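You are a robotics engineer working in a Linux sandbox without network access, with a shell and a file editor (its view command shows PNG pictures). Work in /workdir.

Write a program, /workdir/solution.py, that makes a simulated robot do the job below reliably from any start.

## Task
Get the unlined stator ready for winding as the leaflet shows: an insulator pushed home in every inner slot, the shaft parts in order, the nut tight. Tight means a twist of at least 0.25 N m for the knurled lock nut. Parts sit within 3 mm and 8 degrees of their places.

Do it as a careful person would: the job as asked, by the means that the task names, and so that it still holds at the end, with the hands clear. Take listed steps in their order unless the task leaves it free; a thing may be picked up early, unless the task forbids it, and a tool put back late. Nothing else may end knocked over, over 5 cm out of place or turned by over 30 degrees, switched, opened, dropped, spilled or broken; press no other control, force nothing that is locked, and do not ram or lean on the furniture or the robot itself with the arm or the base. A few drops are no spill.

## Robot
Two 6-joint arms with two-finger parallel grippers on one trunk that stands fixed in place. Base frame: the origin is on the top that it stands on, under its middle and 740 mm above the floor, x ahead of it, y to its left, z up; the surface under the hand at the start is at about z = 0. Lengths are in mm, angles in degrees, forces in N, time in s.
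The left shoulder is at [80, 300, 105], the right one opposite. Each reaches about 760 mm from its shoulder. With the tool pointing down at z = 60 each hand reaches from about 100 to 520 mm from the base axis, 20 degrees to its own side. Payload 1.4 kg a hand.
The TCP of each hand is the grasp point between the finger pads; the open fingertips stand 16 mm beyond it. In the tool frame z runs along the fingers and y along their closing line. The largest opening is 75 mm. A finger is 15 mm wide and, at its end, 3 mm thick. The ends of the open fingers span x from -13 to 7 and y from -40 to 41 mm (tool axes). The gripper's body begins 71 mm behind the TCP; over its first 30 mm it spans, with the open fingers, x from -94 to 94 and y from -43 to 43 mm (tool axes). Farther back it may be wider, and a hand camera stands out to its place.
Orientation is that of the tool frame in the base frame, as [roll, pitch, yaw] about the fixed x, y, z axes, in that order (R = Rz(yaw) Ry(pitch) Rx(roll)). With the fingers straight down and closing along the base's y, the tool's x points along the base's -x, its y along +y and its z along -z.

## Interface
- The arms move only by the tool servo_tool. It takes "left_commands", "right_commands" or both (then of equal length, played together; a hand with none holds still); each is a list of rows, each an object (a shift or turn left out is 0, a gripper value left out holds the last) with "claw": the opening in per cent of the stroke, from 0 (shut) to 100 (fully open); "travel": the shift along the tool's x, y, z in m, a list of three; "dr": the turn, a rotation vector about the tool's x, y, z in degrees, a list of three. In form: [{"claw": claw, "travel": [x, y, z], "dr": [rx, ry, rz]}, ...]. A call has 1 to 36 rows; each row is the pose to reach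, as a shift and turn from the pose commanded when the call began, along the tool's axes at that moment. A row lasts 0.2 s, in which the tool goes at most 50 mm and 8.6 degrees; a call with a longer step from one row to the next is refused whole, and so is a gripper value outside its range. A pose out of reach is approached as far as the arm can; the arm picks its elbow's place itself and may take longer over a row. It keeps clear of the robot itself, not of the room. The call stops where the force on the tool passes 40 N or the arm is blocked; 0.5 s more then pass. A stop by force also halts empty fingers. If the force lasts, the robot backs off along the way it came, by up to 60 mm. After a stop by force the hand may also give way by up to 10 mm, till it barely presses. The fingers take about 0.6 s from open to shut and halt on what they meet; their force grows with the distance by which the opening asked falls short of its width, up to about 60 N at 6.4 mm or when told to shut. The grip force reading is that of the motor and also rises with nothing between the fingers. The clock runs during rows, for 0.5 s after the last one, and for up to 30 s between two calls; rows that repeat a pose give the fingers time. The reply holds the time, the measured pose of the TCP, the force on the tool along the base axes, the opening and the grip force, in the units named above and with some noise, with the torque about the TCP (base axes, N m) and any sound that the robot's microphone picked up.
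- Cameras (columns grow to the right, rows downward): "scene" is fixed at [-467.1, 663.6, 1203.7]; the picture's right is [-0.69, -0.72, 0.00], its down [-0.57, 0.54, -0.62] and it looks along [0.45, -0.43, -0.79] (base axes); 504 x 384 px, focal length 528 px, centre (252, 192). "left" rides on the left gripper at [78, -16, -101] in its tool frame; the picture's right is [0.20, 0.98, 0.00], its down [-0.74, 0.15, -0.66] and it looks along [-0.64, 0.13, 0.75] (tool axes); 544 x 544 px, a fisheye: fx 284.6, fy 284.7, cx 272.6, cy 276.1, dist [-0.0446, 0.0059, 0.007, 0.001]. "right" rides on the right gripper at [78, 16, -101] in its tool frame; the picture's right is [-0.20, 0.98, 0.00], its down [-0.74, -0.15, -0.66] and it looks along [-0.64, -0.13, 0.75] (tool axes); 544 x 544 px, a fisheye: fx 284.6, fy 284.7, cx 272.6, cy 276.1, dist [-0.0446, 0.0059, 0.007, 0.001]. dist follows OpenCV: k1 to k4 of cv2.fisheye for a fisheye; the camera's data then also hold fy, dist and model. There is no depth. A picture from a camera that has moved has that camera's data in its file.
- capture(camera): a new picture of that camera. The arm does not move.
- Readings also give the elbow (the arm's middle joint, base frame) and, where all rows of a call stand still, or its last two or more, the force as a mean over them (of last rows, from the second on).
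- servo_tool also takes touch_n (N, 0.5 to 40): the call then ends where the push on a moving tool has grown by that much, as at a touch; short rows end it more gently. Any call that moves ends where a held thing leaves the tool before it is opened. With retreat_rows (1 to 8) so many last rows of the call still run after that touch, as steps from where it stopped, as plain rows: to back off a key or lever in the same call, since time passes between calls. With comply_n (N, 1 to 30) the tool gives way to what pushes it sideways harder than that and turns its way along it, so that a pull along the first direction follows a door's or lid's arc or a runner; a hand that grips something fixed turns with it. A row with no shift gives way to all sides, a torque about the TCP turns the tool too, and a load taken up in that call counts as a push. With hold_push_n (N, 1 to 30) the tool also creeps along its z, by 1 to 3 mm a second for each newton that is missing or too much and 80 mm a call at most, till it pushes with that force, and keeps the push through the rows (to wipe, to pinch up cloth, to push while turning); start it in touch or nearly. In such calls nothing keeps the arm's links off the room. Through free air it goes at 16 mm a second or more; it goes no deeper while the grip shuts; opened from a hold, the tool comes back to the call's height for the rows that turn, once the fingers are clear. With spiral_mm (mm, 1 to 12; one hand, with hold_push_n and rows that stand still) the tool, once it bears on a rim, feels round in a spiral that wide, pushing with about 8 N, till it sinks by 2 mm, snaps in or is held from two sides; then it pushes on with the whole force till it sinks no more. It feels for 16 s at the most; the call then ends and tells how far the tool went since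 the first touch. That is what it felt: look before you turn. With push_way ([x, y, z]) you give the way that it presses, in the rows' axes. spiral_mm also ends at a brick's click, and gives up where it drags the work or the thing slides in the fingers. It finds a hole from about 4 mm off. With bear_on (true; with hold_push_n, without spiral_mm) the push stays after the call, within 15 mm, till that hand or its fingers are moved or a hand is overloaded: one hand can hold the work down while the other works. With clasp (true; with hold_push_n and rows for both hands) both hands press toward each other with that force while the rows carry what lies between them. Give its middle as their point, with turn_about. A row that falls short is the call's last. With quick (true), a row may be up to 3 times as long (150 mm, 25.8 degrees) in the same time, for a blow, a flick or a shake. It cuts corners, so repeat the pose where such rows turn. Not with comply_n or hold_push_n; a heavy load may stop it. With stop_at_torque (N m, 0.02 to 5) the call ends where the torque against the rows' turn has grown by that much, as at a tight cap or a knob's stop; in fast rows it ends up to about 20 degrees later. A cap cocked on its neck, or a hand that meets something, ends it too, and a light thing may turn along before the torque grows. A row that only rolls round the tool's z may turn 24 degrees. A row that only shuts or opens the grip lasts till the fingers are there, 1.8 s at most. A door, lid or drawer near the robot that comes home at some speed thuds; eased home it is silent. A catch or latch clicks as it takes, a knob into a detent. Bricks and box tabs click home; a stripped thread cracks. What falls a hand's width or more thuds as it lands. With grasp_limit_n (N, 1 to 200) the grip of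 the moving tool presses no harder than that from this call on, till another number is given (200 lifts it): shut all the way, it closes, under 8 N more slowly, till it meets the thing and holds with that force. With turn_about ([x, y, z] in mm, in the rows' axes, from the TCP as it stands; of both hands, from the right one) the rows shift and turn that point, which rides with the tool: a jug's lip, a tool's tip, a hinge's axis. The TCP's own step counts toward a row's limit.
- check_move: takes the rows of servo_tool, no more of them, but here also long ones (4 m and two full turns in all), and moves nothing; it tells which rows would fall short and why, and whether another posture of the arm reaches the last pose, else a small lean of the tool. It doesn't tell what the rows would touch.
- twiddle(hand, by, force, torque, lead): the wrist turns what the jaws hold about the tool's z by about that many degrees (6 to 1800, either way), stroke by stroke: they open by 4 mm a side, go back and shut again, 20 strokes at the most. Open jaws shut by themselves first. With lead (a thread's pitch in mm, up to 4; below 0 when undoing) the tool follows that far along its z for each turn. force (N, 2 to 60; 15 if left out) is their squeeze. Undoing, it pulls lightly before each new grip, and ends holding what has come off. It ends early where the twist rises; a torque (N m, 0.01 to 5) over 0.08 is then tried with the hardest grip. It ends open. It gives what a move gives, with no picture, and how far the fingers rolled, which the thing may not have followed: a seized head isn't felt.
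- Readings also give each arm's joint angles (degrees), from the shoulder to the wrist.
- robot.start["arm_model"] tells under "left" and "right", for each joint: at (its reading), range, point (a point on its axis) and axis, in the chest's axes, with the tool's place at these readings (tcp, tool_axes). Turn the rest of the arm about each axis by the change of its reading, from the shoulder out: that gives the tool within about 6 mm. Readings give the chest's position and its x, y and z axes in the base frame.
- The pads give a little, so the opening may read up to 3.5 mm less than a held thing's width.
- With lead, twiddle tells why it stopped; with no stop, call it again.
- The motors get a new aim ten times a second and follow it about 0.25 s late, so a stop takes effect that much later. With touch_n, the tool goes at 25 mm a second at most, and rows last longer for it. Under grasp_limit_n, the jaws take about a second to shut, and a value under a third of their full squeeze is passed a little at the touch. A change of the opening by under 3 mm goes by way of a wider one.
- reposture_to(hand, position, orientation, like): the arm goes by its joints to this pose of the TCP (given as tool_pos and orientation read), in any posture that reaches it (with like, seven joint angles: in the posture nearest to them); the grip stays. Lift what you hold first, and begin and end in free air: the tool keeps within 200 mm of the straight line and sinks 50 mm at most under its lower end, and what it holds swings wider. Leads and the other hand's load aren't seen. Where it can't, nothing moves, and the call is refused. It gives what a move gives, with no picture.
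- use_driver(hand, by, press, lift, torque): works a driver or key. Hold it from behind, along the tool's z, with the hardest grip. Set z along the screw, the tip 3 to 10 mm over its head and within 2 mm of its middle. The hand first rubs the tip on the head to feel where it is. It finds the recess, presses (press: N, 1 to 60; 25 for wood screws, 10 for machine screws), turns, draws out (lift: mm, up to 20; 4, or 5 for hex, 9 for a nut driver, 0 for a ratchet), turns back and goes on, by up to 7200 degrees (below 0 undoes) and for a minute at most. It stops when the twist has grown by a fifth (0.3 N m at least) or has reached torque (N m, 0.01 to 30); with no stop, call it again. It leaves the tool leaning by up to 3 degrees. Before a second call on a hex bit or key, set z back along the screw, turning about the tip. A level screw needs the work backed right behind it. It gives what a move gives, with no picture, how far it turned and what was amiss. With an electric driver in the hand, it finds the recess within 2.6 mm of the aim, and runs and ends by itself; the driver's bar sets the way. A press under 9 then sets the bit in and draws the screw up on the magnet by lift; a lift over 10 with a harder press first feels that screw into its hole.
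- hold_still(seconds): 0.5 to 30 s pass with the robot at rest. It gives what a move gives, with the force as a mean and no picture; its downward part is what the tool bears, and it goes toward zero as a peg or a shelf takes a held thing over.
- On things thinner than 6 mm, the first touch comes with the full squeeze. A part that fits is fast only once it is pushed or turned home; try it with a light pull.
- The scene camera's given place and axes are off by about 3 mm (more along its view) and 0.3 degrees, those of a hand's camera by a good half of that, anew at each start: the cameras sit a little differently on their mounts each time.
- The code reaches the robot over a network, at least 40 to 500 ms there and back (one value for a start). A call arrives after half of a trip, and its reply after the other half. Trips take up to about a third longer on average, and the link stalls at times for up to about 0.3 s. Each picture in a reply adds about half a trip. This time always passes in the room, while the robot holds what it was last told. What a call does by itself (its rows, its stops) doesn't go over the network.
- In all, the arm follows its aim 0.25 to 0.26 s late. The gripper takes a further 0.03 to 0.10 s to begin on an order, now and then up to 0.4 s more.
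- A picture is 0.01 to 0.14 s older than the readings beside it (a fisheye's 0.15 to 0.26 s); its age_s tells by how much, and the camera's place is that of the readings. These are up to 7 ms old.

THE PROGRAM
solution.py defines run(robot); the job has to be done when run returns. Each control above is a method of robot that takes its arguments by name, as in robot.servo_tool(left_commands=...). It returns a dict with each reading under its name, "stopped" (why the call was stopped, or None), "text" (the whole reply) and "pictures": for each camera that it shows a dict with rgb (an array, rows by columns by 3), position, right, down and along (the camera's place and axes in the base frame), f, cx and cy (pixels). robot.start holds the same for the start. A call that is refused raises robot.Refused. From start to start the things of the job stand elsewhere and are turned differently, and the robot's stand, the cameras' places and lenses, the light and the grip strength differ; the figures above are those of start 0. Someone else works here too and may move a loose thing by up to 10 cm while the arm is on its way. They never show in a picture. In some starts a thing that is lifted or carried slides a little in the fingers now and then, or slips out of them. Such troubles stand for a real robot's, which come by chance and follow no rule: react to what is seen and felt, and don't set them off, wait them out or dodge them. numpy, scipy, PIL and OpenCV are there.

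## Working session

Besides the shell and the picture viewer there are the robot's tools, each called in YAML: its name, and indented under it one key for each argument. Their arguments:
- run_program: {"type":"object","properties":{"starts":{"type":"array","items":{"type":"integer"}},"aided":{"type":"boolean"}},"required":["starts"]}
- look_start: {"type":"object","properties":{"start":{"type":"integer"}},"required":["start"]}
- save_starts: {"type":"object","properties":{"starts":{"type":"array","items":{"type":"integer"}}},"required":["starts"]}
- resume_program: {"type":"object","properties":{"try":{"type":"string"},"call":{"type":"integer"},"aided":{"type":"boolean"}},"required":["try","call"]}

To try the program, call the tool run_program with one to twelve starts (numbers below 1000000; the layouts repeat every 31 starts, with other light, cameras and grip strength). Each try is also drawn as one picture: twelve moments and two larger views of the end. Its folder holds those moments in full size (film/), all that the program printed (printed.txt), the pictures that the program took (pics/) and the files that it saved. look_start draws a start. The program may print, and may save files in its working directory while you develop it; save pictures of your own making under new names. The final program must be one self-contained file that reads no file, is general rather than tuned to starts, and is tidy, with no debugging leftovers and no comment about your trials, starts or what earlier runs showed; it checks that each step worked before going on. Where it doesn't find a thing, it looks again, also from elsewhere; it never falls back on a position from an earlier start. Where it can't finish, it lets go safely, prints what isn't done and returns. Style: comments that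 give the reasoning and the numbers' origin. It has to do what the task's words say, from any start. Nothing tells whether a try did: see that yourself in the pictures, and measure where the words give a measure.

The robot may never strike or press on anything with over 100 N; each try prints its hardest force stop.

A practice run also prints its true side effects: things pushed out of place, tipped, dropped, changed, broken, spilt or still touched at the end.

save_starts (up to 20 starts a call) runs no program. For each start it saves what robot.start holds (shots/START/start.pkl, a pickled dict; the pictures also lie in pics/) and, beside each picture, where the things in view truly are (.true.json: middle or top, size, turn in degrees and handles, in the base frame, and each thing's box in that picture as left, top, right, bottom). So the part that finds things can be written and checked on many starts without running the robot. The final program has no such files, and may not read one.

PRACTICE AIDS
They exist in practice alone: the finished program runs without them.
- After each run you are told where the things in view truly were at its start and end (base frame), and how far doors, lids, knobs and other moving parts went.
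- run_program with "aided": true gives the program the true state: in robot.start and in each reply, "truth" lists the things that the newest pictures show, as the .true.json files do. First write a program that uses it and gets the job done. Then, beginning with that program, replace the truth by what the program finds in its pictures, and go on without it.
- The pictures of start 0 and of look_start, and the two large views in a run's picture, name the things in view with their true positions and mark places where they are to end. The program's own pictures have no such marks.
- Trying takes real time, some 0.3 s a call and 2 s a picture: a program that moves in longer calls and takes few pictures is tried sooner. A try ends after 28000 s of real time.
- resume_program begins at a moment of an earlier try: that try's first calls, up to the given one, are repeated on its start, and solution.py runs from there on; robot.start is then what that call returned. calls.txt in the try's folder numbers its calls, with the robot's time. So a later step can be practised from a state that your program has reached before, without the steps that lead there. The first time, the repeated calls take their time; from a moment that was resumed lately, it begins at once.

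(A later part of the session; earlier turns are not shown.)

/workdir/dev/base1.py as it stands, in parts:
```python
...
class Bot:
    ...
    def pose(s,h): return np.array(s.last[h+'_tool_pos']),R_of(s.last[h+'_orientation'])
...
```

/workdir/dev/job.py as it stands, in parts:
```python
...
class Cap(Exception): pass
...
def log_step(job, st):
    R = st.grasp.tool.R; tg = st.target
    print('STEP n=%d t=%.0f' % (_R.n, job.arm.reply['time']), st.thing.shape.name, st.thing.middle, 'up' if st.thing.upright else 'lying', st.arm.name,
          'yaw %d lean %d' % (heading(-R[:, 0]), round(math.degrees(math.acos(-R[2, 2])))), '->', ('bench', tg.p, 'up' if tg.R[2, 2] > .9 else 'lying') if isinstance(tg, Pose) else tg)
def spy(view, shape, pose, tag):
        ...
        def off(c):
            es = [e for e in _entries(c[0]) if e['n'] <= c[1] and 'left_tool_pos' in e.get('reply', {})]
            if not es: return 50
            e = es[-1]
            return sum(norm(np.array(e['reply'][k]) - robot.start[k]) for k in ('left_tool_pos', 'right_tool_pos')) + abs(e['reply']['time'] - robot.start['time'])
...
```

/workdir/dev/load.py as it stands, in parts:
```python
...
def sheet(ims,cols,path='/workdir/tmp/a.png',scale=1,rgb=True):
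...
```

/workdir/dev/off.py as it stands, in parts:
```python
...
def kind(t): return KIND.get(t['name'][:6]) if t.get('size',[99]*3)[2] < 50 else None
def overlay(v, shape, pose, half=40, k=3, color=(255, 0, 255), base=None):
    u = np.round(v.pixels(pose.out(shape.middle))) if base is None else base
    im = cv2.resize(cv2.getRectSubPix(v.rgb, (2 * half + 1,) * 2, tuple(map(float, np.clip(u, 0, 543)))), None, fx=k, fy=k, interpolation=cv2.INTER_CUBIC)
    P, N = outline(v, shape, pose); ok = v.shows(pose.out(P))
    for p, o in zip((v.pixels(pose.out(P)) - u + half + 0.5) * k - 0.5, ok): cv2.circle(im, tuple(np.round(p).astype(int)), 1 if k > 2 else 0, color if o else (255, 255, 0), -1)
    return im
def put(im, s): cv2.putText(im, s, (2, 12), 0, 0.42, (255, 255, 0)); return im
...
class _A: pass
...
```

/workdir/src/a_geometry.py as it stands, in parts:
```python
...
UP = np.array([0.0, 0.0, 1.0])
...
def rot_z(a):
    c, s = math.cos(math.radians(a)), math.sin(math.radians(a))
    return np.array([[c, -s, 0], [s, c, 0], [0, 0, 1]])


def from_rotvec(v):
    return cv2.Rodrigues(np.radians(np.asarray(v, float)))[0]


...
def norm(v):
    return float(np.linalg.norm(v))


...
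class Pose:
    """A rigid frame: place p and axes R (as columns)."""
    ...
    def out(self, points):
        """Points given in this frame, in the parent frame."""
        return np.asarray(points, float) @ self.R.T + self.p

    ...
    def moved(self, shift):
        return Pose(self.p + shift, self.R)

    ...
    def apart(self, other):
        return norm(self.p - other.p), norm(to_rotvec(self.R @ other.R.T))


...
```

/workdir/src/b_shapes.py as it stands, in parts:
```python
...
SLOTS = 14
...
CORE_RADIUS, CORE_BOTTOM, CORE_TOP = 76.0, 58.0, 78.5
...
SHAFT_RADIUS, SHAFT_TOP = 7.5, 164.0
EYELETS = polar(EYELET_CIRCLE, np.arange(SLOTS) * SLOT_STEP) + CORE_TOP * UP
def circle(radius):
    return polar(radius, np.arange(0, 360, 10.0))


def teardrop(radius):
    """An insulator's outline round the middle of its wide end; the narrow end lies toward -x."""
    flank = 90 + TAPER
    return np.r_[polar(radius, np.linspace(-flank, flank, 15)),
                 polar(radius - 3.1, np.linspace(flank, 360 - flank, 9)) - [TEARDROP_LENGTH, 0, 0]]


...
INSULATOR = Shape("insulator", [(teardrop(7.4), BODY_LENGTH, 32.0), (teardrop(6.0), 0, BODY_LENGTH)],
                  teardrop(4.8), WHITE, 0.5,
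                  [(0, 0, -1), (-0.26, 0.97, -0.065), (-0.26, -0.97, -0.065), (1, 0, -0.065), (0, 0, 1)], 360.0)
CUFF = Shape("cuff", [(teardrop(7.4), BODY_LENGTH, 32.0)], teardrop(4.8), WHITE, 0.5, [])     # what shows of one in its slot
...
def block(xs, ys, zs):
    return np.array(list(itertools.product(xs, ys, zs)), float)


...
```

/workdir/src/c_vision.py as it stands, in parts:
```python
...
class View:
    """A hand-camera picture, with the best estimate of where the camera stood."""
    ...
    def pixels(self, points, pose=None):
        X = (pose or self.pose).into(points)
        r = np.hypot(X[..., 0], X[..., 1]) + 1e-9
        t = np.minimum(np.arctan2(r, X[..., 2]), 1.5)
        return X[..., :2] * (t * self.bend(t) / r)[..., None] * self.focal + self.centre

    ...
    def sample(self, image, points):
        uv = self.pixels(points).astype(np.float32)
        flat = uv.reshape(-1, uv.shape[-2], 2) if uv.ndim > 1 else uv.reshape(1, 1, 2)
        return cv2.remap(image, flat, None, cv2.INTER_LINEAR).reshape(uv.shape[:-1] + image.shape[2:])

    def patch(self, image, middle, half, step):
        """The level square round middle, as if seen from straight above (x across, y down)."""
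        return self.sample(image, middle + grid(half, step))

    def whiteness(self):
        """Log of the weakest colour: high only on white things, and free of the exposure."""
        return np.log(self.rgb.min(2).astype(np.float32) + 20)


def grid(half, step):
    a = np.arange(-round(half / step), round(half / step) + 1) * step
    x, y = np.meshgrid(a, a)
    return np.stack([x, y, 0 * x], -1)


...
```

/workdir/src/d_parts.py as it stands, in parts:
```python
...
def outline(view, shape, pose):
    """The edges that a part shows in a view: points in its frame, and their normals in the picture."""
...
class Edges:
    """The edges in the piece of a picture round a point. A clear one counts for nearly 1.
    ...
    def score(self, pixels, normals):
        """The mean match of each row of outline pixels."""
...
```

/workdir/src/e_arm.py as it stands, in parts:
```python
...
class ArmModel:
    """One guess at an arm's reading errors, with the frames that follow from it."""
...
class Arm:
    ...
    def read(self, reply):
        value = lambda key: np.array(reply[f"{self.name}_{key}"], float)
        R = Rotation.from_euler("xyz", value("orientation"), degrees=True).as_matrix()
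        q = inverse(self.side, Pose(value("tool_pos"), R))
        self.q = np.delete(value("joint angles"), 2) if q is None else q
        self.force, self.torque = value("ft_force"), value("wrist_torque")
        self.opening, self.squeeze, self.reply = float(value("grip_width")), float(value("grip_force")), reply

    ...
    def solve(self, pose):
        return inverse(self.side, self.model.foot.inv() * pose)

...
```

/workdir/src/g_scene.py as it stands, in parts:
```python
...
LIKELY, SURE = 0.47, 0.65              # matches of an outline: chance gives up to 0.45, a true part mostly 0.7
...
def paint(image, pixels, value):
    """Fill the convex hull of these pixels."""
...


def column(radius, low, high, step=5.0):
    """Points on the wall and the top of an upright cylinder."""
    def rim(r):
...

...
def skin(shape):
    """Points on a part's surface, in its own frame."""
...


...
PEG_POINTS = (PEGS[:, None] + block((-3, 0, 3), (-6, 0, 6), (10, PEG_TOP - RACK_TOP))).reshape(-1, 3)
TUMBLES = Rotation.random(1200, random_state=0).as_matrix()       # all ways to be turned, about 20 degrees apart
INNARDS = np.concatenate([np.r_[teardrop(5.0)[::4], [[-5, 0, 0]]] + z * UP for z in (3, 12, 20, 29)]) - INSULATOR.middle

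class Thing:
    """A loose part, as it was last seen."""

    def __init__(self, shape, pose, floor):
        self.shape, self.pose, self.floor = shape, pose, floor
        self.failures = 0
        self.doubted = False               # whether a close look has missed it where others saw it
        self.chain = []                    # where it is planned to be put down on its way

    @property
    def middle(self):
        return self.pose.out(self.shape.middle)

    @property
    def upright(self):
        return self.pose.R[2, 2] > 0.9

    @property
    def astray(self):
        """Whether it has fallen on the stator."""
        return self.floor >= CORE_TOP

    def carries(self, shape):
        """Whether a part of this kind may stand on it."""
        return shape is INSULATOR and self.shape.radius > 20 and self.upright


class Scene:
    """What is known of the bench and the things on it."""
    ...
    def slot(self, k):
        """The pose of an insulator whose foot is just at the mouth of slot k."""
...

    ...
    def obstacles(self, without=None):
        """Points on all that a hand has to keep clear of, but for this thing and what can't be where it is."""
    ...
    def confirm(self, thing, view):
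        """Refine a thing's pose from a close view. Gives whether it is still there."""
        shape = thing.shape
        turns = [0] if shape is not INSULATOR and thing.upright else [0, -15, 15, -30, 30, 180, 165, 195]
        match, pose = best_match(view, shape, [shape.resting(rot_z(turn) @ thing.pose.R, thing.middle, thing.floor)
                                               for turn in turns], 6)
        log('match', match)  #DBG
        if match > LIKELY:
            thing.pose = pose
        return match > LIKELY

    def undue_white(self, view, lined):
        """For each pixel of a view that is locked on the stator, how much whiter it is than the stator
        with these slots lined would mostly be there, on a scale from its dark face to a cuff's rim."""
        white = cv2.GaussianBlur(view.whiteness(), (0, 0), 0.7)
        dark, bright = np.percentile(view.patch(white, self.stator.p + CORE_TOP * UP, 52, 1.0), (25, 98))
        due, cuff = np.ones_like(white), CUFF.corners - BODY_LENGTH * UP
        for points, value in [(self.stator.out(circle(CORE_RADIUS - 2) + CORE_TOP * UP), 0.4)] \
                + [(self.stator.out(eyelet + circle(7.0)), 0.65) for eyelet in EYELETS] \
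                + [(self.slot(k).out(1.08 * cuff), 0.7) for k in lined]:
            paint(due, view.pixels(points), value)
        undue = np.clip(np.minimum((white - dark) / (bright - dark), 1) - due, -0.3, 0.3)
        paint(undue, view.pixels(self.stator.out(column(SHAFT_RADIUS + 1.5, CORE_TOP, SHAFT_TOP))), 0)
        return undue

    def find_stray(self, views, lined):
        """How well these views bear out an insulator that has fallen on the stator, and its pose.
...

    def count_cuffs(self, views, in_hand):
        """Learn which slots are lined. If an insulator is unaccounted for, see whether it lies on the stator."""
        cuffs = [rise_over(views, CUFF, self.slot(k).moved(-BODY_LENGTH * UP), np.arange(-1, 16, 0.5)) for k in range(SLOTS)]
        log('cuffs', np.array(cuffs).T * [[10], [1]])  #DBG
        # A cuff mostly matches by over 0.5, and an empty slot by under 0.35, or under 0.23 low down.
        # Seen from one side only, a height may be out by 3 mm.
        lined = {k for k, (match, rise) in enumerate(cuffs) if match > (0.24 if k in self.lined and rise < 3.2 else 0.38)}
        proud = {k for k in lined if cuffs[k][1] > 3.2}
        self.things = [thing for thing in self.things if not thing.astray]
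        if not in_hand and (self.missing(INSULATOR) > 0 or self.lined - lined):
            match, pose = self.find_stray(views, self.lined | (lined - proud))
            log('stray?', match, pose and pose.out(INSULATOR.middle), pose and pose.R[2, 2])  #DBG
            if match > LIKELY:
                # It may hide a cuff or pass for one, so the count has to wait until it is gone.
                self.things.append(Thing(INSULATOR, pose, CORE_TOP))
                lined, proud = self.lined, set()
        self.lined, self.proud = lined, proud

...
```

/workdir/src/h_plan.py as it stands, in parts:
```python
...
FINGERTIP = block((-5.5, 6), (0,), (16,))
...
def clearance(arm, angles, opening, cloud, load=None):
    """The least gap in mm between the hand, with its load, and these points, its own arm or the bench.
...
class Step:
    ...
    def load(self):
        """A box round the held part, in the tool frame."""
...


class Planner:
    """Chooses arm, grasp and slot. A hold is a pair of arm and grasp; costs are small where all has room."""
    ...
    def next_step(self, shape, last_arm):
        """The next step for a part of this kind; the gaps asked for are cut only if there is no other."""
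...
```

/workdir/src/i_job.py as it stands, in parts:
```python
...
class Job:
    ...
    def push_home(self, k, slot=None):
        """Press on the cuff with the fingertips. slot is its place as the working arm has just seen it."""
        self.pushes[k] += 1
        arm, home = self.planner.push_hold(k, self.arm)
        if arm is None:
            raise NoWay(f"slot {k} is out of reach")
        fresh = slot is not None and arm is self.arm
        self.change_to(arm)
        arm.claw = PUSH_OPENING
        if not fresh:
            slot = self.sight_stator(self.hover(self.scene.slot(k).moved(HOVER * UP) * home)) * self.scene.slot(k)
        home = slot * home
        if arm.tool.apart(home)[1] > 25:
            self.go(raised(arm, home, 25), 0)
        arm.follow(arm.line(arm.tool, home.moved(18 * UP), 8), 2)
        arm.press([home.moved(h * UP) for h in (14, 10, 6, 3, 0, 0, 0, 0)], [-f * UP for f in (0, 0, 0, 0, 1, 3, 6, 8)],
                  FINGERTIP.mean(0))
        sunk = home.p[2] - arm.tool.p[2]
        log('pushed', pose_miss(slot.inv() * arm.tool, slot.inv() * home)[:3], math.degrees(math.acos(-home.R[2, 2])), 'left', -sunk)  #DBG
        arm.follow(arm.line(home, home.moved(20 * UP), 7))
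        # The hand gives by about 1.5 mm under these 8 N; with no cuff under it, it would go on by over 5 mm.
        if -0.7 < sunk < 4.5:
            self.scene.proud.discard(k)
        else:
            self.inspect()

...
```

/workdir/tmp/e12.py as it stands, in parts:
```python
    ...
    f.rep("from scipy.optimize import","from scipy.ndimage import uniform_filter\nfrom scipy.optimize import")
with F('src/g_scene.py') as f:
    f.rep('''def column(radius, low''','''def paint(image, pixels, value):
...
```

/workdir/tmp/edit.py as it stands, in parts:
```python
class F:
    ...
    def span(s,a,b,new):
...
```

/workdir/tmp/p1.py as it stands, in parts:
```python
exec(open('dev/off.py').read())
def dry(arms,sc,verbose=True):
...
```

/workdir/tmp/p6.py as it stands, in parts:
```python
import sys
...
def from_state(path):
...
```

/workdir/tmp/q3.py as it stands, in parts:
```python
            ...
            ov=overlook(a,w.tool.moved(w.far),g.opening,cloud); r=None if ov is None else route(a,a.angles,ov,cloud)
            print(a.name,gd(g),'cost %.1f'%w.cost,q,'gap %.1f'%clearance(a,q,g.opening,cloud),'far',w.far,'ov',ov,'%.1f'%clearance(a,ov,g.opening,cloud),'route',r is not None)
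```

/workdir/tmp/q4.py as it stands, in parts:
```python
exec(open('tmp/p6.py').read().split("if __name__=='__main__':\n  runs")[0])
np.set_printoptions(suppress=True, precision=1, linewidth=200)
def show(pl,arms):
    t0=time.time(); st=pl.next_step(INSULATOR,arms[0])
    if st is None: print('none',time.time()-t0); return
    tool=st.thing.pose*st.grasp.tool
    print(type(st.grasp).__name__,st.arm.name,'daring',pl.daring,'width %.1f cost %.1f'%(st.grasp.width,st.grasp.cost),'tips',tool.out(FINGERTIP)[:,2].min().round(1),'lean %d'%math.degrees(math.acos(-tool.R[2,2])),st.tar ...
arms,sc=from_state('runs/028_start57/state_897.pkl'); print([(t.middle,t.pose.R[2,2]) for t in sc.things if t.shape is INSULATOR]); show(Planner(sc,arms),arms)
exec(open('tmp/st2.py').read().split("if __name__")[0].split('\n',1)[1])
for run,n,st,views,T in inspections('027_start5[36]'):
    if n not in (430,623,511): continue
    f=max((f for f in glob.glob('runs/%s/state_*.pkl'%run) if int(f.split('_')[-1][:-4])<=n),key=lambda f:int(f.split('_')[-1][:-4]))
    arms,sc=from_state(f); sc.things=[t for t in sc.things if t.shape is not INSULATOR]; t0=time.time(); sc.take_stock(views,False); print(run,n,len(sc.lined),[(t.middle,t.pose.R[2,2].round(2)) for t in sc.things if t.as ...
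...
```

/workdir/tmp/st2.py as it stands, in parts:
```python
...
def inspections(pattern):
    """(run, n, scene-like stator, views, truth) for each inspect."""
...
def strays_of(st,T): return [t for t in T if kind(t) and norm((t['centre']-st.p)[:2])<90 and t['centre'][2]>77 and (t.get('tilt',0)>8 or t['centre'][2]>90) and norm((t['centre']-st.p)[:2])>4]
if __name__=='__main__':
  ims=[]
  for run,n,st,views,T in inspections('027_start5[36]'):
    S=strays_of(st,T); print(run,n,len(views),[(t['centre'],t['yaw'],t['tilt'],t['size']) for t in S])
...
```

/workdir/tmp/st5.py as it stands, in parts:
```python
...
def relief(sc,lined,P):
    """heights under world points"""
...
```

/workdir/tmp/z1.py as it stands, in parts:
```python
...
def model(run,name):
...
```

```bash
cd /workdir; for r in 029_start42 029_start56; do echo == $r; grep -E 'STEP|STAGED|DIAG|MISHAP|stray|width|found|put down' runs/$r/printed.txt | cut -c1-150 | awk '/STAGED|DIAG/{p=1} p' | grep -vE 'up (left|right) yaw [-0-9]+ lean [0-9]+ -> [0-9]+$' | head -75; done
```

```text
== 029_start42
DIAGONAL 20.2910893352594
STEP n=120 t=132 insulator [171.9 479.1  16. ] up left yaw 133 lean 18 -> ('bench', array([387.2, 424.4,   4.4]), 'up')
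    131 width 18.7 20.29
    137 put down [-0.5  2.9 -3.9  0.7  0.3 -0.1]
    149 found insulator [386.1 427.7  16. ] 1.0 0.0 0.88
DIAGONAL 18.85741677374526
STEP n=149 t=224 insulator [396.1 316.2  16. ] up left yaw 142 lean 18 -> ('bench', array([402.7, 311.9,   4.4]), 'up')
    160 width 18.2 18.86
    166 put down [-1.5  2.8 -4.7  0.9  0.6 -0. ]
    178 found insulator [401.  315.6  16. ] 1.0 0.0 0.88
    185 width 14.2 14.8
    210 width 14.1 14.8
    232 width 14.4 14.8
    258 width 13.9 14.8
    282 width 14.1 14.8
    305 width 13.8 14.8
    329 width 14.1 14.8
    352 width 14.2 14.8
STAGED DROP 1 1 [ 8.5  8.6 35. ]
    358 MISHAP staged drop
    375 stray? 0.61 [330.4 225.3  94.7] 1.0
STEP n=375 t=603 insulator [330.4 225.3  94.7] up left yaw -9 lean 5 -> ('bench', array([337.4, 307.7,   4.9]), 'up')
    386 width 14.2 15.34
    392 put down [-0.5 -0.3 -2.2 -0.1 -0.1  0.1]
    404 found insulator [334.8 309.   16. ] 1.0 0.0 0.85
    425 width 14.2 14.8
STAGED DROP 2 6 [ -6.  -12.5  35. ]
    431 MISHAP staged drop
    448 stray? 0.65 [238.4 181.3  94.9] 0.96
STEP n=448 t=729 insulator [238.4 181.3  94.9] up left yaw 14 lean 26 -> ('bench', array([149.1,  75.1,   5.7]), 'up')
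    458 width 14.6 22.8
    464 put down [ 0.4  0.4 -2.8  0.2 -0.  -0.1]
    476 found insulator [147.2  74.1  16. ] 1.0 0.0 0.77
    497 width 14.2 14.8
STAGED DROP 3 1 [-3.3 -2.6 35. ]
    503 MISHAP staged drop
    521 stray? 0.83 [320.4 225.3  91.4] 0.77
STEP n=521 t=864 insulator [320.4 225.3  91.4] lying left yaw -111 lean 40 -> ('bench', array([377.6,  61.5,   4.6]), 'up')
    528 width 21.8 24.48
    534 put down [-1.2  0.1 -3.8 -0.1  0.5  0.1]
    546 found insulator [373.6  45.7   5.9] 0.06 0.0 0.86
    567 width 14.1 14.8
STAGED DROP 4 1 [-12.6  14.   35. ]
    573 MISHAP staged drop
    591 stray? 0.69 [310.4 229.3 105.6] 1.0
STEP n=591 t=996 insulator [310.4 229.3 105.6] up left yaw -9 lean 5 -> ('bench', array([424. , 247.6,   4.9]), 'up')
    601 width 14.3 15.34
    607 put down [-0.6  0.8 -3.9  0.3  0.4 -0.2]
    619 found insulator [418.9 244.3  16. ] 1.0 0.0 0.85
    640 width 13.6 14.8
STAGED DROP 5 1 [ 4.3 -7.4 35. ]
    646 MISHAP staged drop
    663 stray? 0.96 [324.4 223.3  90.6] 0.49
STEP n=663 t=1124 insulator [324.4 223.3  90.6] lying left yaw -130 lean 60 -> ('bench', array([339.1, 291.6,  14.2]), 'lying')
    673 MISHAP the left arm stopped: stopped in row 1 (left hand): the held thing left the tool; the commanded pose is now the measured one
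    690 stray? 1.1 [326.4 223.3  90.7] 0.18
STEP n=690 t=1201 insulator [326.4 223.3  90.7] lying left yaw 5 lean 80 -> ('bench', array([331.8, 293.6,  16.5]), 'lying')
    699 width 0.0 20.78
    701 MISHAP the jaws didn't close on the insulator
    716 stray? 1.1 [322.4 223.3  90.7] -0.06
STEP n=716 t=1260 insulator [322.4 223.3  90.7] lying left yaw 65 lean 94 -> ('bench', array([355. , 303.1,  21.3]), 'lying')
    727 width 0.4 34.68
    729 MISHAP the jaws didn't close on the insulator
    745 stray? 1.1 [332.4 223.3  85.3] 0.03
STEP n=745 t=1330 insulator [332.4 223.3  85.3] lying left yaw -14 lean 88 -> ('bench', array([337.5, 324.4,  10.7]), 'lying')
    754 MISHAP something is in the left hand's way
    770 stray? 1.1 [332.4 223.3  85.3] 0.03
STEP n=770 t=1398 insulator [332.4 223.3  85.3] lying left yaw -14 lean 88 -> ('bench', array([337.5, 324.4,  10.7]), 'lying')
    779 MISHAP something is in the left hand's way
== 029_start56
DIAGONAL 19.028463653023852
STEP n=103 t=106 insulator [365.5 726.7  16. ] up left yaw 38 lean 35 -> ('bench', array([377.4, 533.3,   5.5]), 'up')
    116 width 13.5 19.03
    122 put down [-2.9 -2.4 -5.3 -0.8  1.1  0.3]
    134 found insulator [376.1 532.   16. ] 1.0 0.0 0.85
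DIAGONAL 20.654997609787717
STEP n=134 t=172 insulator [375.8 684.6  16. ] up left yaw -131 lean 18 -> ('bench', array([173.7, 571.3,   4.2]), 'up')
    144 width 19.1 20.65
    150 put down [-2.  -2.7 -4.2 -0.7  0.4 -0. ]
    162 found insulator [177.1 565.4  16. ] 1.0 0.0 0.86
    168 width 14.0 14.8
    190 width 13.7 14.8
    216 width 13.9 14.8
    239 width 14.1 14.8
    267 width 14.0 14.8
    292 width 13.9 14.8
    315 width 13.9 14.8
    343 width 14.5 14.8
STAGED DROP 1 7 [ 8.5  8.6 35. ]
    349 MISHAP staged drop
    367 stray? 0.6 [251.5 393.   97.1] 0.87
STEP n=367 t=512 insulator [251.5 393.   97.1] lying left yaw 159 lean 20 -> ('bench', array([316.6, 272.8,   6. ]), 'up')
    377 width 14.5 23.97
    383 put down [-0.4  0.7 -2.3  0.2  0.3  0.1]
    395 found insulator [309.7 274.9  16. ] 1.0 0.0 0.73
    417 width 14.1 14.79
STAGED DROP 2 9 [ -6.  -12.5  35. ]
    423 MISHAP staged drop
    441 stray? 0.0 None None
    450 found insulator [467.2 289.3   5.9] 0.06 0.0 0.49
    456 width 13.7 14.8
STAGED DROP 3 1 [-3.3 -2.6 35. ]
    462 MISHAP staged drop
    480 stray? 0.0 None None
    489 found insulator [228.4 272.6  23.4] 0.06 12.0 0.61
    497 width 13.7 14.8
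STAGED DROP 4 1 [-12.6  14.   35. ]
    503 MISHAP staged drop
    520 stray? 1.08 [287.5 439.   96.6] -0.09
STEP n=520 t=750 insulator [287.5 439.   96.6] lying left yaw -129 lean 95 -> ('bench', array([384.8, 316.2,  14.2]), 'lying')
    531 width 19.7 24.55
    539 put down [-2.1 -1.5 -5.5 -0.3  0.6  0.2]
    551 found insulator [388.1 297.3   5.9] 0.06 0.0 0.83
    573 width 13.8 14.8
STAGED DROP 5 5 [ 4.3 -7.4 35. ]
    579 MISHAP staged drop
    596 stray? 0.82 [255.5 407.   94.9] 0.99
STEP n=596 t=898 insulator [255.5 407.   94.9] up left yaw 172 lean 6 -> ('bench', array([198.3, 491.1,   4.7]), 'up')
    603 width 13.9 16.7
    609 put down [-0.2  0.5 -2.3 -0.1 -0.   0.3]
    621 found insulator [201.3 494.6  16. ] 1.0 0.0 0.85
    643 width 14.3 14.8
STAGED DROP 6 1 [13.3 11.1 35. ]
    649 MISHAP staged drop
    667 stray? 0.0 None None
    676 found insulator [244.1 270.7  11.4] 0.06 0.0 0.48
    682 width 22.2 23.6
STAGED DROP 7 1 [ 9.6 -3.  35. ]
    688 MISHAP staged drop
    706 stray? 0.0 None None
```

```bash
cd /workdir; cat > tmp/st6.py <<'EOF'
exec(open('tmp/st2.py').read().split("if __name__")[0])
data=[]
for run,n,st,views,T in list(inspections('029_start*'))+[x for x in inspections('027_start5[36]') if x[1] in (228,430,623,511)]:
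    S=[t for t in T if kind(t) is INSULATOR and norm((t['centre']-st.p)[:2])<95 and 76<t['centre'][2]<130]
    f=max((f for f in glob.glob('runs/%s/state_*.pkl'%run) if int(f.split('_')[-1][:-4])<=n),key=lambda f:int(f.split('_')[-1][:-4]))
    lined=pickle.load(open(f,'rb'))['lined']
    u=[]
    for t in S:
        if all(norm(np.subtract(t['centre'],o['centre']))>3 for o in u): u.append(t)
    print(run,n,len(views),sorted(lined),[(t['centre'],t['yaw'],t.get('tilt')) for t in u])
    data.append((run,n,(st.p,st.R),[(v.rgb,v.pose.p,v.pose.R,v.focal,v.centre,v.lens,v.opening,v.arm.side,v.arm.model.errors) for v in views],lined,u))
pickle.dump(data,open('tmp/strays.pkl','wb'))
EOF
export OMP_NUM_THREADS=1; python3 tmp/st6.py
```

```text
029_start42 375 5 [0, 2, 9, 10, 11, 12, 13] [([329.0, 227.0, 94.0], 39.0, 0)]
029_start42 419 5 [0, 2, 9, 10, 11, 12, 13] []
029_start42 448 5 [0, 2, 9, 10, 11, 12, 13] [([236.0, 186.0, 94.0], 172.0, 0)]
029_start42 491 5 [0, 2, 9, 10, 11, 12, 13] []
029_start42 521 5 [0, 2, 9, 10, 11, 12, 13] [([317.0, 224.0, 90.0], 37.0, 38)]
029_start42 561 5 [0, 2, 9, 10, 11, 12, 13] []
029_start42 591 5 [0, 2, 9, 10, 11, 12, 13] [([308.0, 230.0, 105.0], 40.0, 0)]
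029_start42 634 5 [0, 2, 9, 10, 11, 12, 13] []
029_start42 663 5 [0, 2, 9, 10, 11, 12, 13] [([322.0, 222.0, 89.0], 26.0, 67)]
029_start42 690 5 [0, 2, 9, 10, 11, 12, 13] [([326.0, 224.0, 88.0], 15.0, 86), ([322.0, 222.0, 89.0], 26.0, 67)]
029_start42 716 5 [0, 2, 9, 10, 11, 12, 13] [([325.0, 224.0, 84.0], -3.0, 87), ([326.0, 224.0, 88.0], 15.0, 86)]
029_start42 745 5 [0, 2, 9, 10, 11, 12, 13] [([330.0, 223.0, 84.0], 3.0, 86)]
029_start42 770 5 [0, 2, 9, 10, 11, 12, 13] [([330.0, 224.0, 84.0], 3.0, 86)]
029_start56 367 5 [0, 2, 3, 4, 11, 12, 13] [([247.0, 389.0, 94.0], -160.0, 0)]
029_start56 410 5 [0, 2, 3, 4, 11, 12, 13] []
029_start56 441 5 [0, 2, 3, 4, 11, 12, 13] [([259.0, 331.0, 94.0], -113.0, 0)]
029_start56 480 5 [0, 2, 3, 4, 11, 12, 13] [([318.0, 413.0, 94.0], 40.0, 0), ([259.0, 331.0, 94.0], -113.0, 0)]
029_start56 520 5 [0, 2, 3, 4, 11, 12, 13] [([287.0, 442.0, 95.0], 61.0, 85), ([318.0, 413.0, 94.0], 40.0, 0), ([259.0, 331.0, 94.0], -113.0, 0)]
029_start56 566 5 [0, 2, 3, 4, 11, 12, 13] [([318.0, 413.0, 94.0], 40.0, 0), ([259.0, 331.0, 94.0], -113.0, 0)]
029_start56 596 5 [0, 2, 3, 4, 11, 12, 13] [([318.0, 413.0, 94.0], 40.0, 0), ([255.0, 408.0, 94.0], 140.0, 0), ([259.0, 331.0, 94.0], -113.0, 0)]
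029_start56 636 5 [0, 2, 3, 4, 11, 12, 13] [([318.0, 413.0, 94.0], 40.0, 0), ([259.0, 331.0, 94.0], -113.0, 0)]
029_start56 667 5 [0, 2, 3, 4, 11, 12, 13] [([318.0, 413.0, 94.0], 40.0, 0), ([336.0, 431.0, 94.0], 36.0, 0), ([259.0, 331.0, 94.0], -113.0, 0)]
029_start56 706 5 [0, 2, 3, 4, 11, 12, 13] [([318.0, 413.0, 94.0], 40.0, 0), ([336.0, 431.0, 94.0], 36.0, 0), ([259.0, 331.0, 94.0], -113.0, 0)]
027_start53 228 3 [0, 1, 8, 9] []
027_start53 430 3 [0, 1, 2, 4, 5, 8, 9, 11, 12, 13] [([288.0, 42.0, 92.0], -156.0, 35)]
027_start53 623 3 [0, 1, 2, 4, 5, 6, 7, 8, 9, 10, 11, 12, 13] [([275.0, 68.0, 90.0], -50.0, 63), ([294.0, 33.0, 84.0], -140.0, 86)]
027_start56 511 3 [0, 1, 2, 3, 4, 5, 6, 8, 9, 10, 11, 12, 13] [([311.0, 424.0, 95.0], -119.0, 86)]
```

```bash
cd /workdir; cat > tmp/e13.py <<'EOF'
import sys; sys.path.insert(0,'tmp'); from edit import F
with F('src/g_scene.py') as f:
    f.span('''TUMBLES = ''','''

class Thing:''','''

class Tumble:
    """Finds an insulator that has fallen on the stator, in views that are locked on that."""

    # The ways in which it can rest on the level, and all others about 25 degrees apart.
    TURNS = [rot_z(yaw) @ rest for rest in INSULATOR.rests for yaw in range(0, 360, 15)] \\
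        + list(Rotation.random(700, random_state=0).as_matrix())
    INNARDS = np.concatenate([np.r_[teardrop(5.0)[::4], [[-5, 0, 0]]] + z * UP for z in (3, 12, 20, 29)]) - INSULATOR.middle

    def __init__(self, scene, views, lined):
        stator, slots = scene.stator, [scene.slot(k) for k in range(SLOTS)]
        self.views, self.centre, self.relief = views, stator.p, np.zeros((241, 241), np.float32)
        for points, top in [(stator.out(circle(CORE_RADIUS)), CORE_TOP), (stator.out(circle(SHAFT_RADIUS)), SHAFT_TOP)] \\
                + [(slot.out(teardrop(6.5)), CORE_TOP + (10.5 if k in lined else -8)) for k, slot in enumerate(slots)]:
            paint(self.relief, points - self.centre + 120, top)
        # How white the stator would show without it, on a scale from its dark face to a cuff's rim.
        cuffs = [slots[k].moved(10.5 * UP) for k in lined]
        coats = [(stator.out(circle(CORE_RADIUS - 2) + CORE_TOP * UP), 0.4)] \\
            + [(stator.out(eyelet + circle(radius)), value) for radius, value in ((7.2, 1.0), (3.6, 0.6)) for eyelet in EYELETS] \\
            + [(cuff.out(CUFF.corners - 32 * UP), 0.75) for cuff in cuffs] \\
            + [(cuff.out(teardrop(radius)), value) for radius, value in ((8.2, 1.0), (4.0, 0.7)) for cuff in cuffs]
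        self.undue = []
        for view in views:
            white = cv2.GaussianBlur(view.whiteness(), (0, 0), 0.7)
            dark, bright = np.percentile(view.patch(white, stator.p + CORE_TOP * UP, 52, 1.0), (25, 98))
            due = np.full_like(white, 0.8)
            for points, value in coats:
                paint(due, view.pixels(points), value)
            self.undue.append(np.clip(np.minimum((white - dark) / (bright - dark), 1) - due, -0.3, 0.3))
            paint(self.undue[-1], view.pixels(stator.out(column(SHAFT_RADIUS + 1.5, CORE_TOP, SHAFT_TOP))), 0)

    def height(self, points):
        index = np.round(points - self.centre + 120).astype(int)
        return self.relief[index[..., 1], index[..., 0]]

    def surplus(self, points):
        """How much too white these points show in each view."""
        return np.array([view.sample(image, points) for view, image in zip(self.views, self.undue)])

    def peaks(self):
        """The places that are too white in most views, as a flank or a rim at one level would be; strongest first."""
        voxels = np.array([self.centre + grid(CORE_RADIUS, 1.5) + z * UP for z in np.arange(88, 123, 1.5)])
        agreed = np.clip(np.percentile(self.surplus(voxels), 25, axis=0), 0, None) * (self.height(voxels) > 0)
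        promise = uniform_filter(agreed, (1, 13, 13)).max(0)
        while promise.max() > 0.015:
            peak = voxels[5][np.unravel_index(promise.argmax(), promise.shape)]
            log('peak', peak, promise.max())  #DBG
            promise[np.linalg.norm(voxels[5] - peak, axis=-1) < 18] = 0
            yield peak

    def fit(self, edges, R, near, step):
        """The score, the middle and the axes of the best pose with these axes, let down on the relief near this point."""
        middles, hull = (near + grid(4 * step, step)).reshape(-1, 3), (skin(INSULATOR) - INSULATOR.middle) @ R.T
        middles[:, 2] = np.maximum(CORE_TOP, (self.height(middles[:, None] + hull) - hull[:, 2]).max(1))
        # The relief is rough, so it may lie a little deeper; and a fall mostly ends low.
        middles = np.r_[middles, middles - step * UP]
        scores = self.surplus(middles[:, None] + self.INNARDS @ R.T).mean((0, 2)) - 0.004 * (middles[:, 2] - 84)
        pose = Pose(near - R @ INSULATOR.middle, R)
        for view, edge in zip(self.views, edges):
            points, normals = outline(view, INSULATOR, pose)
            slides = view.pixels(middles) - view.pixels(near)
            scores += edge.score(view.pixels(pose.out(points))[None] + slides[:, None], normals) / len(edges)
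        return scores.max(), middles[scores.argmax()], R

    def find(self):
        """How well the views bear out the best pose, and that pose."""
        best = 0.0, self.centre, np.eye(3)
        for peak in itertools.islice(self.peaks(), 3):
            edges = [Edges(view, INSULATOR, peak, 1.0, 30) for view in self.views]
            for found in sorted((self.fit(edges, R, peak, 2.2) for R in self.TURNS), key=lambda f: -f[0])[:5]:
                for swing in (14, 9, 5):
                    found = max((self.fit(edges, from_rotvec(swing * turn) @ found[2], found[1], swing / 8)
                                 for turn in block(*[(0, -1, 1)] * 3)), key=lambda f: f[0])
                best = max(best, found, key=lambda f: f[0])
            if best[0] > SURE:
                break
        return best[0], Pose(best[1] - best[2] @ INSULATOR.middle, best[2])
''')
    f.span('''    def undue_white(self''','''    def count_cuffs''','')
    f.rep("self.find_stray(views, self.lined | (lined - proud))","Tumble(self, views, self.lined | (lined - proud)).find()")
    f.rep("pose and pose.out(INSULATOR.middle), pose and pose.R[2, 2]","pose.out(INSULATOR.middle), pose.R[2, 2]")
EOF
python3 tmp/e13.py; cat > tmp/st7.py <<'EOF'
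exec(open('dev/off.py').read())
np.set_printoptions(suppress=True, precision=0, linewidth=200)
PK=[]
def log(*a):
    if a[0]=='peak': PK.append('(%d,%d %.3f)'%(*a[1][:2],a[2]))
def cases():
    for run,n,st,V,lined,S in pickle.load(open('tmp/strays.pkl','rb')):
        views=[]
        for rgb,p,R,fo,ce,le,op,side,err in V:
            a=_A(); a.side=side; a.model=ArmModel(side,err); v=View.__new__(View); v.rgb,v.pose,v.focal,v.centre,v.lens,v.opening,v.arm=rgb,Pose(p,R),fo,ce,le,op,a; views.append(v)
        if n in (690,716) and '42' in run: S=S[:1]
        sc=Scene(Pose(*st)); sc.lined=lined
        yield run,n,sc,views,S
if __name__=='__main__':
  ims=[]; half=int(sys.argv[1])
  for i,(run,n,sc,views,S) in enumerate(cases()):
    if i%2!=half or len(sys.argv)>2 and str(n) not in sys.argv[2:]: continue
    t0=time.time(); PK.clear(); m,pose=Tumble(sc,views,sc.lined).find(); c=pose.out(INSULATOR.middle)
    t=min(S,key=lambda t:norm(t['centre']-c),default=None)
    print(run[-2:],n,'%.2f'%m,c,'tilt %d'%math.degrees(math.acos(pose.R[2,2])),'| none' if t is None else '| off %s tilt %d (%d)'%(c-t['centre'],t['tilt'],len(S)),*PK,'%.0fs'%(time.time()-t0),flush=True)
    if S:
        for v in views[:5:2] if len(views)>3 else views:
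            u=np.round(v.pixels(t['centre'])); ims.append(put(overlay(v,INSULATOR,pose,40,3,base=u),'%d'%n))
  pickle.dump(ims,open('tmp/ims%d.pkl'%half,'wb'))
EOF
export OMP_NUM_THREADS=1; python3 tmp/st7.py 0 > tmp/o0 & python3 tmp/st7.py 1 > tmp/o1; wait; sort tmp/o0 tmp/o1
```

```text
42 375 0.83 [331. 226.  94.] tilt 4 | off [ 2. -1. -0.] tilt 0 (1) (331,225 0.095) 9s
42 419 0.00 [286. 189.   0.] tilt 0 | none 0s
42 448 0.88 [237. 186.  94.] tilt 0 | off [ 1. -0.  0.] tilt 0 (1) (235,186 0.108) 9s
42 491 0.00 [286. 189.   0.] tilt 0 | none 0s
42 521 0.69 [319. 224.  90.] tilt 39 | off [ 2.  0. -0.] tilt 38 (1) (317,223 0.072) 8s
42 561 0.00 [286. 189.   0.] tilt 0 | none 0s
42 591 0.78 [311. 230. 105.] tilt 4 | off [ 3. -0.  0.] tilt 0 (1) (313,226 0.113) 8s
42 634 0.00 [286. 189.   0.] tilt 0 | none 0s
42 663 0.61 [322. 223.  91.] tilt 63 | off [0. 1. 2.] tilt 67 (1) (322,223 0.179) (337,234 0.044) (307,213 0.040) 28s
42 690 0.85 [329. 224.  87.] tilt 89 | off [ 3.  0. -1.] tilt 86 (1) (326,225 0.203) 10s
42 716 0.80 [327. 225.  84.] tilt 86 | off [2. 1. 0.] tilt 87 (1) (322,222 0.256) 8s
42 745 0.90 [331. 224.  85.] tilt 86 | off [1. 1. 1.] tilt 86 (1) (326,223 0.237) 8s
42 770 0.88 [331. 224.  85.] tilt 86 | off [ 1. -0.  1.] tilt 86 (1) (326,223 0.237) 7s
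53 228 0.26 [350.  51.  82.] tilt 98 | none (361,84 0.064) (361,102 0.032) (361,66 0.025) 14s
53 430 0.54 [281.  41.  97.] tilt 40 | off [-7. -1.  5.] tilt 35 (1) (282,35 0.074) (274,51 0.046) (300,39 0.038) 13s
53 623 0.79 [276.  67.  91.] tilt 63 | off [ 1. -1.  1.] tilt 63 (2) (277,66 0.211) 6s
56 367 0.88 [247. 388.  94.] tilt 0 | off [-0. -1. -0.] tilt 0 (1) (246,386 0.114) 9s
56 410 0.00 [285. 389.   0.] tilt 0 | none 0s
56 441 0.58 [260. 330.  94.] tilt 0 | off [ 1. -1. -0.] tilt 0 (1) (258,332 0.057) (270,345 0.021) 18s
56 480 0.77 [260. 330.  94.] tilt 2 | off [ 1. -1.  0.] tilt 0 (2) (258,332 0.072) 7s
56 511 0.49 [311. 421. 100.] tilt 95 | off [-0. -3.  5.] tilt 86 (1) (312,429 0.048) (297,417 0.029) (327,440 0.016) 14s
56 520 0.90 [287. 441.  95.] tilt 82 | off [ 0. -1.  0.] tilt 85 (3) (285,447 0.134) 10s
56 566 0.77 [260. 330.  94.] tilt 0 | off [ 1. -1. -0.] tilt 0 (2) (258,332 0.073) 8s
56 596 0.98 [255. 406.  94.] tilt 0 | off [ 0. -2. -0.] tilt 0 (3) (255,407 0.167) 8s
56 636 0.77 [260. 330.  94.] tilt 0 | off [ 1. -1. -0.] tilt 0 (2) (258,332 0.077) 7s
56 667 0.77 [261. 330.  94.] tilt 3 | off [ 2. -1.  0.] tilt 0 (3) (258,332 0.074) 8s
56 706 0.77 [260. 330.  94.] tilt 0 | off [ 1. -1. -0.] tilt 0 (3) (258,332 0.072) 8s
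```

```bash
cd /workdir; sed -i 's/            if match > LIKELY:\n                # It may hide/XX/' src/g_scene.py; python3 - <<'EOF'
import sys; sys.path.insert(0,'tmp'); from edit import F
with F('src/g_scene.py') as f:
    f.rep('''            if match > LIKELY:
                # It may hide''','''            # A fallen one matches by 0.5 to 1, and a stator without one by under 0.3.
            if match > 0.4:
                # It may hide''')
EOF
cat > tmp/st8.py <<'EOF'
exec(open('tmp/st7.py').read().split("if __name__")[0])
exec(open('tmp/p6.py').read().split("if __name__=='__main__':\n  runs")[0].split('\n',2)[2])
np.set_printoptions(suppress=True, precision=1, linewidth=200)
ims=[]
for run,n,sc0,views,S in cases():
    if '%s:%d'%(run[-2:],n) not in sys.argv[1:]: continue
    f=max((f for f in glob.glob('runs/%s/state_*.pkl'%run) if int(f.split('_')[-1][:-4])<=n),key=lambda f:int(f.split('_')[-1][:-4]))
    arms,sc=from_state(f); sc.things=[t for t in sc.things if not t.astray]
    m,pose=Tumble(sc,views,sc.lined).find(); sc.things.append(Thing(INSULATOR,pose,CORE_TOP)); pl=Planner(sc,arms); t0=time.time(); st=pl.next_step(INSULATOR,arms[0])
    if st is None: print(n,'none'); continue
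    tool=pose*st.grasp.tool
    print(n,st.arm.name,'daring',pl.daring,'width %.1f cost %.1f'%(st.grasp.width,st.grasp.cost),'middle',pose.out(INSULATOR.middle),'top %.1f'%pose.out(INSULATOR.corners)[:,2].max(),'tips',tool.out(FINGERTIP)[:,2].min().round(1),'lean %d'%math.degrees(math.acos(-tool.R[2,2])),'gap %.1f'%clearance(st.arm,st.arm.solve(tool),st.grasp.opening,sc.obstacles(st.thing)),'tilt %d'%math.degrees(math.acos(st.target.R[2,2])),'%.1fs'%(time.time()-t0))
    for v in views[:5:2]:
        u=np.round(v.pixels(pose.out(INSULATOR.middle))); im=overlay(v,INSULATOR,pose,50,3,base=u)
        for s in (1,-1):
            P=(v.pixels(tool.out(block((-9,6),(s*st.grasp.opening/2,s*(st.grasp.opening/2+3)),(16,))))-u+50.5)*3
            cv2.polylines(im,[cv2.convexHull(P.astype(np.int32))],True,(0,255,255),1)
        ims.append(put(im,str(n)))
sheet(ims,3)
EOF
export OMP_NUM_THREADS=1; python3 tmp/st8.py 42:663 42:690 42:716 42:745 53:623
```

```text
Traceback (most recent call last):
  File "/workdir/tmp/st8.py", line 12, in <module>
    print(n,st.arm.name,'daring',pl.daring,'width %.1f cost %.1f'%(st.grasp.width,st.grasp.cost),'middle',pose.out(INSULATOR.middle),'top %.1f'%pose.out(INSULATOR.corners)[:,2].max(),'tips',tool.out(FINGERTIP)[:,2].min().round(1),'lean %d'%math.degrees(math.acos(-tool.R[2,2])),'gap %.1f'%clearance(st.arm,st.arm.solve(tool),st.grasp.opening,sc.obstacles(st.thing)),'tilt %d'%math.degrees(math.acos(st.target.R[2,2])),'%.1fs'%(time.time()-t0))
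                                                                                                                                                                                                                                                             ~~~~~~~~~^^^^^^^^^^^^^^
ValueError: math domain error
```

View /workdir/tmp/a.png

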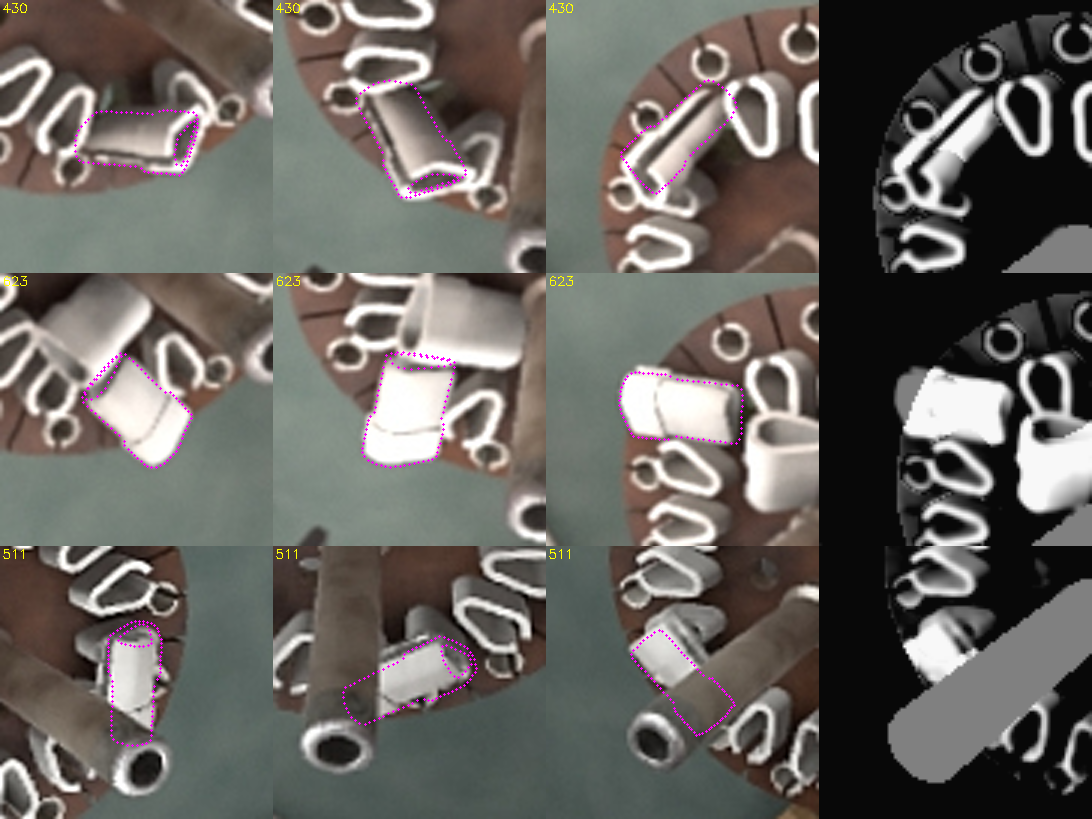

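```bash
cd /workdir; sed -i 's/math.acos(-tool.R\[2,2\])/math.acos(min(1,-tool.R[2,2]))/; s/math.acos(st.target.R\[2,2\])/math.acos(min(1,st.target.R[2,2]))/' tmp/st8.py; sed -i 's/math.acos(-R\[2, 2\])/math.acos(max(-1, min(1, -R[2, 2])))/' dev/job.py; sed -i 's/math.acos(-home.R\[2, 2\])/math.acos(min(1, -home.R[2, 2]))/' src/i_job.py; export OMP_NUM_THREADS=1; python3 tmp/st8.py 42:663 42:690 42:716 42:745 53:623
```

```text
663 left daring 0.0 width 27.1 cost 6.6 middle [322.2 223.2  90.6] top 103.9 tips 92.1 lean 0 gap 3.1 tilt 96 1.4s
690 left daring 2.5 width 23.5 cost 5.0 middle [329.3 224.4  87.2] top 97.8 tips 79.6 lean 18 gap 0.6 tilt 91 2.1s
716 left daring 2.5 width 36.8 cost 9.6 middle [326.8 224.5  84. ] top 93.3 tips 80.9 lean 17 gap 0.0 tilt 91 1.9s
745 left daring 2.5 width 23.6 cost 4.7 middle [330.7 223.8  85.5] top 93.1 tips 80.5 lean 0 gap 0.6 tilt 86 1.9s
623 left daring 0.0 width 22.8 cost 5.8 middle [276.2  66.9  90.6] top 106.1 tips 92.1 lean 0 gap 3.1 tilt 83 2.4s
```

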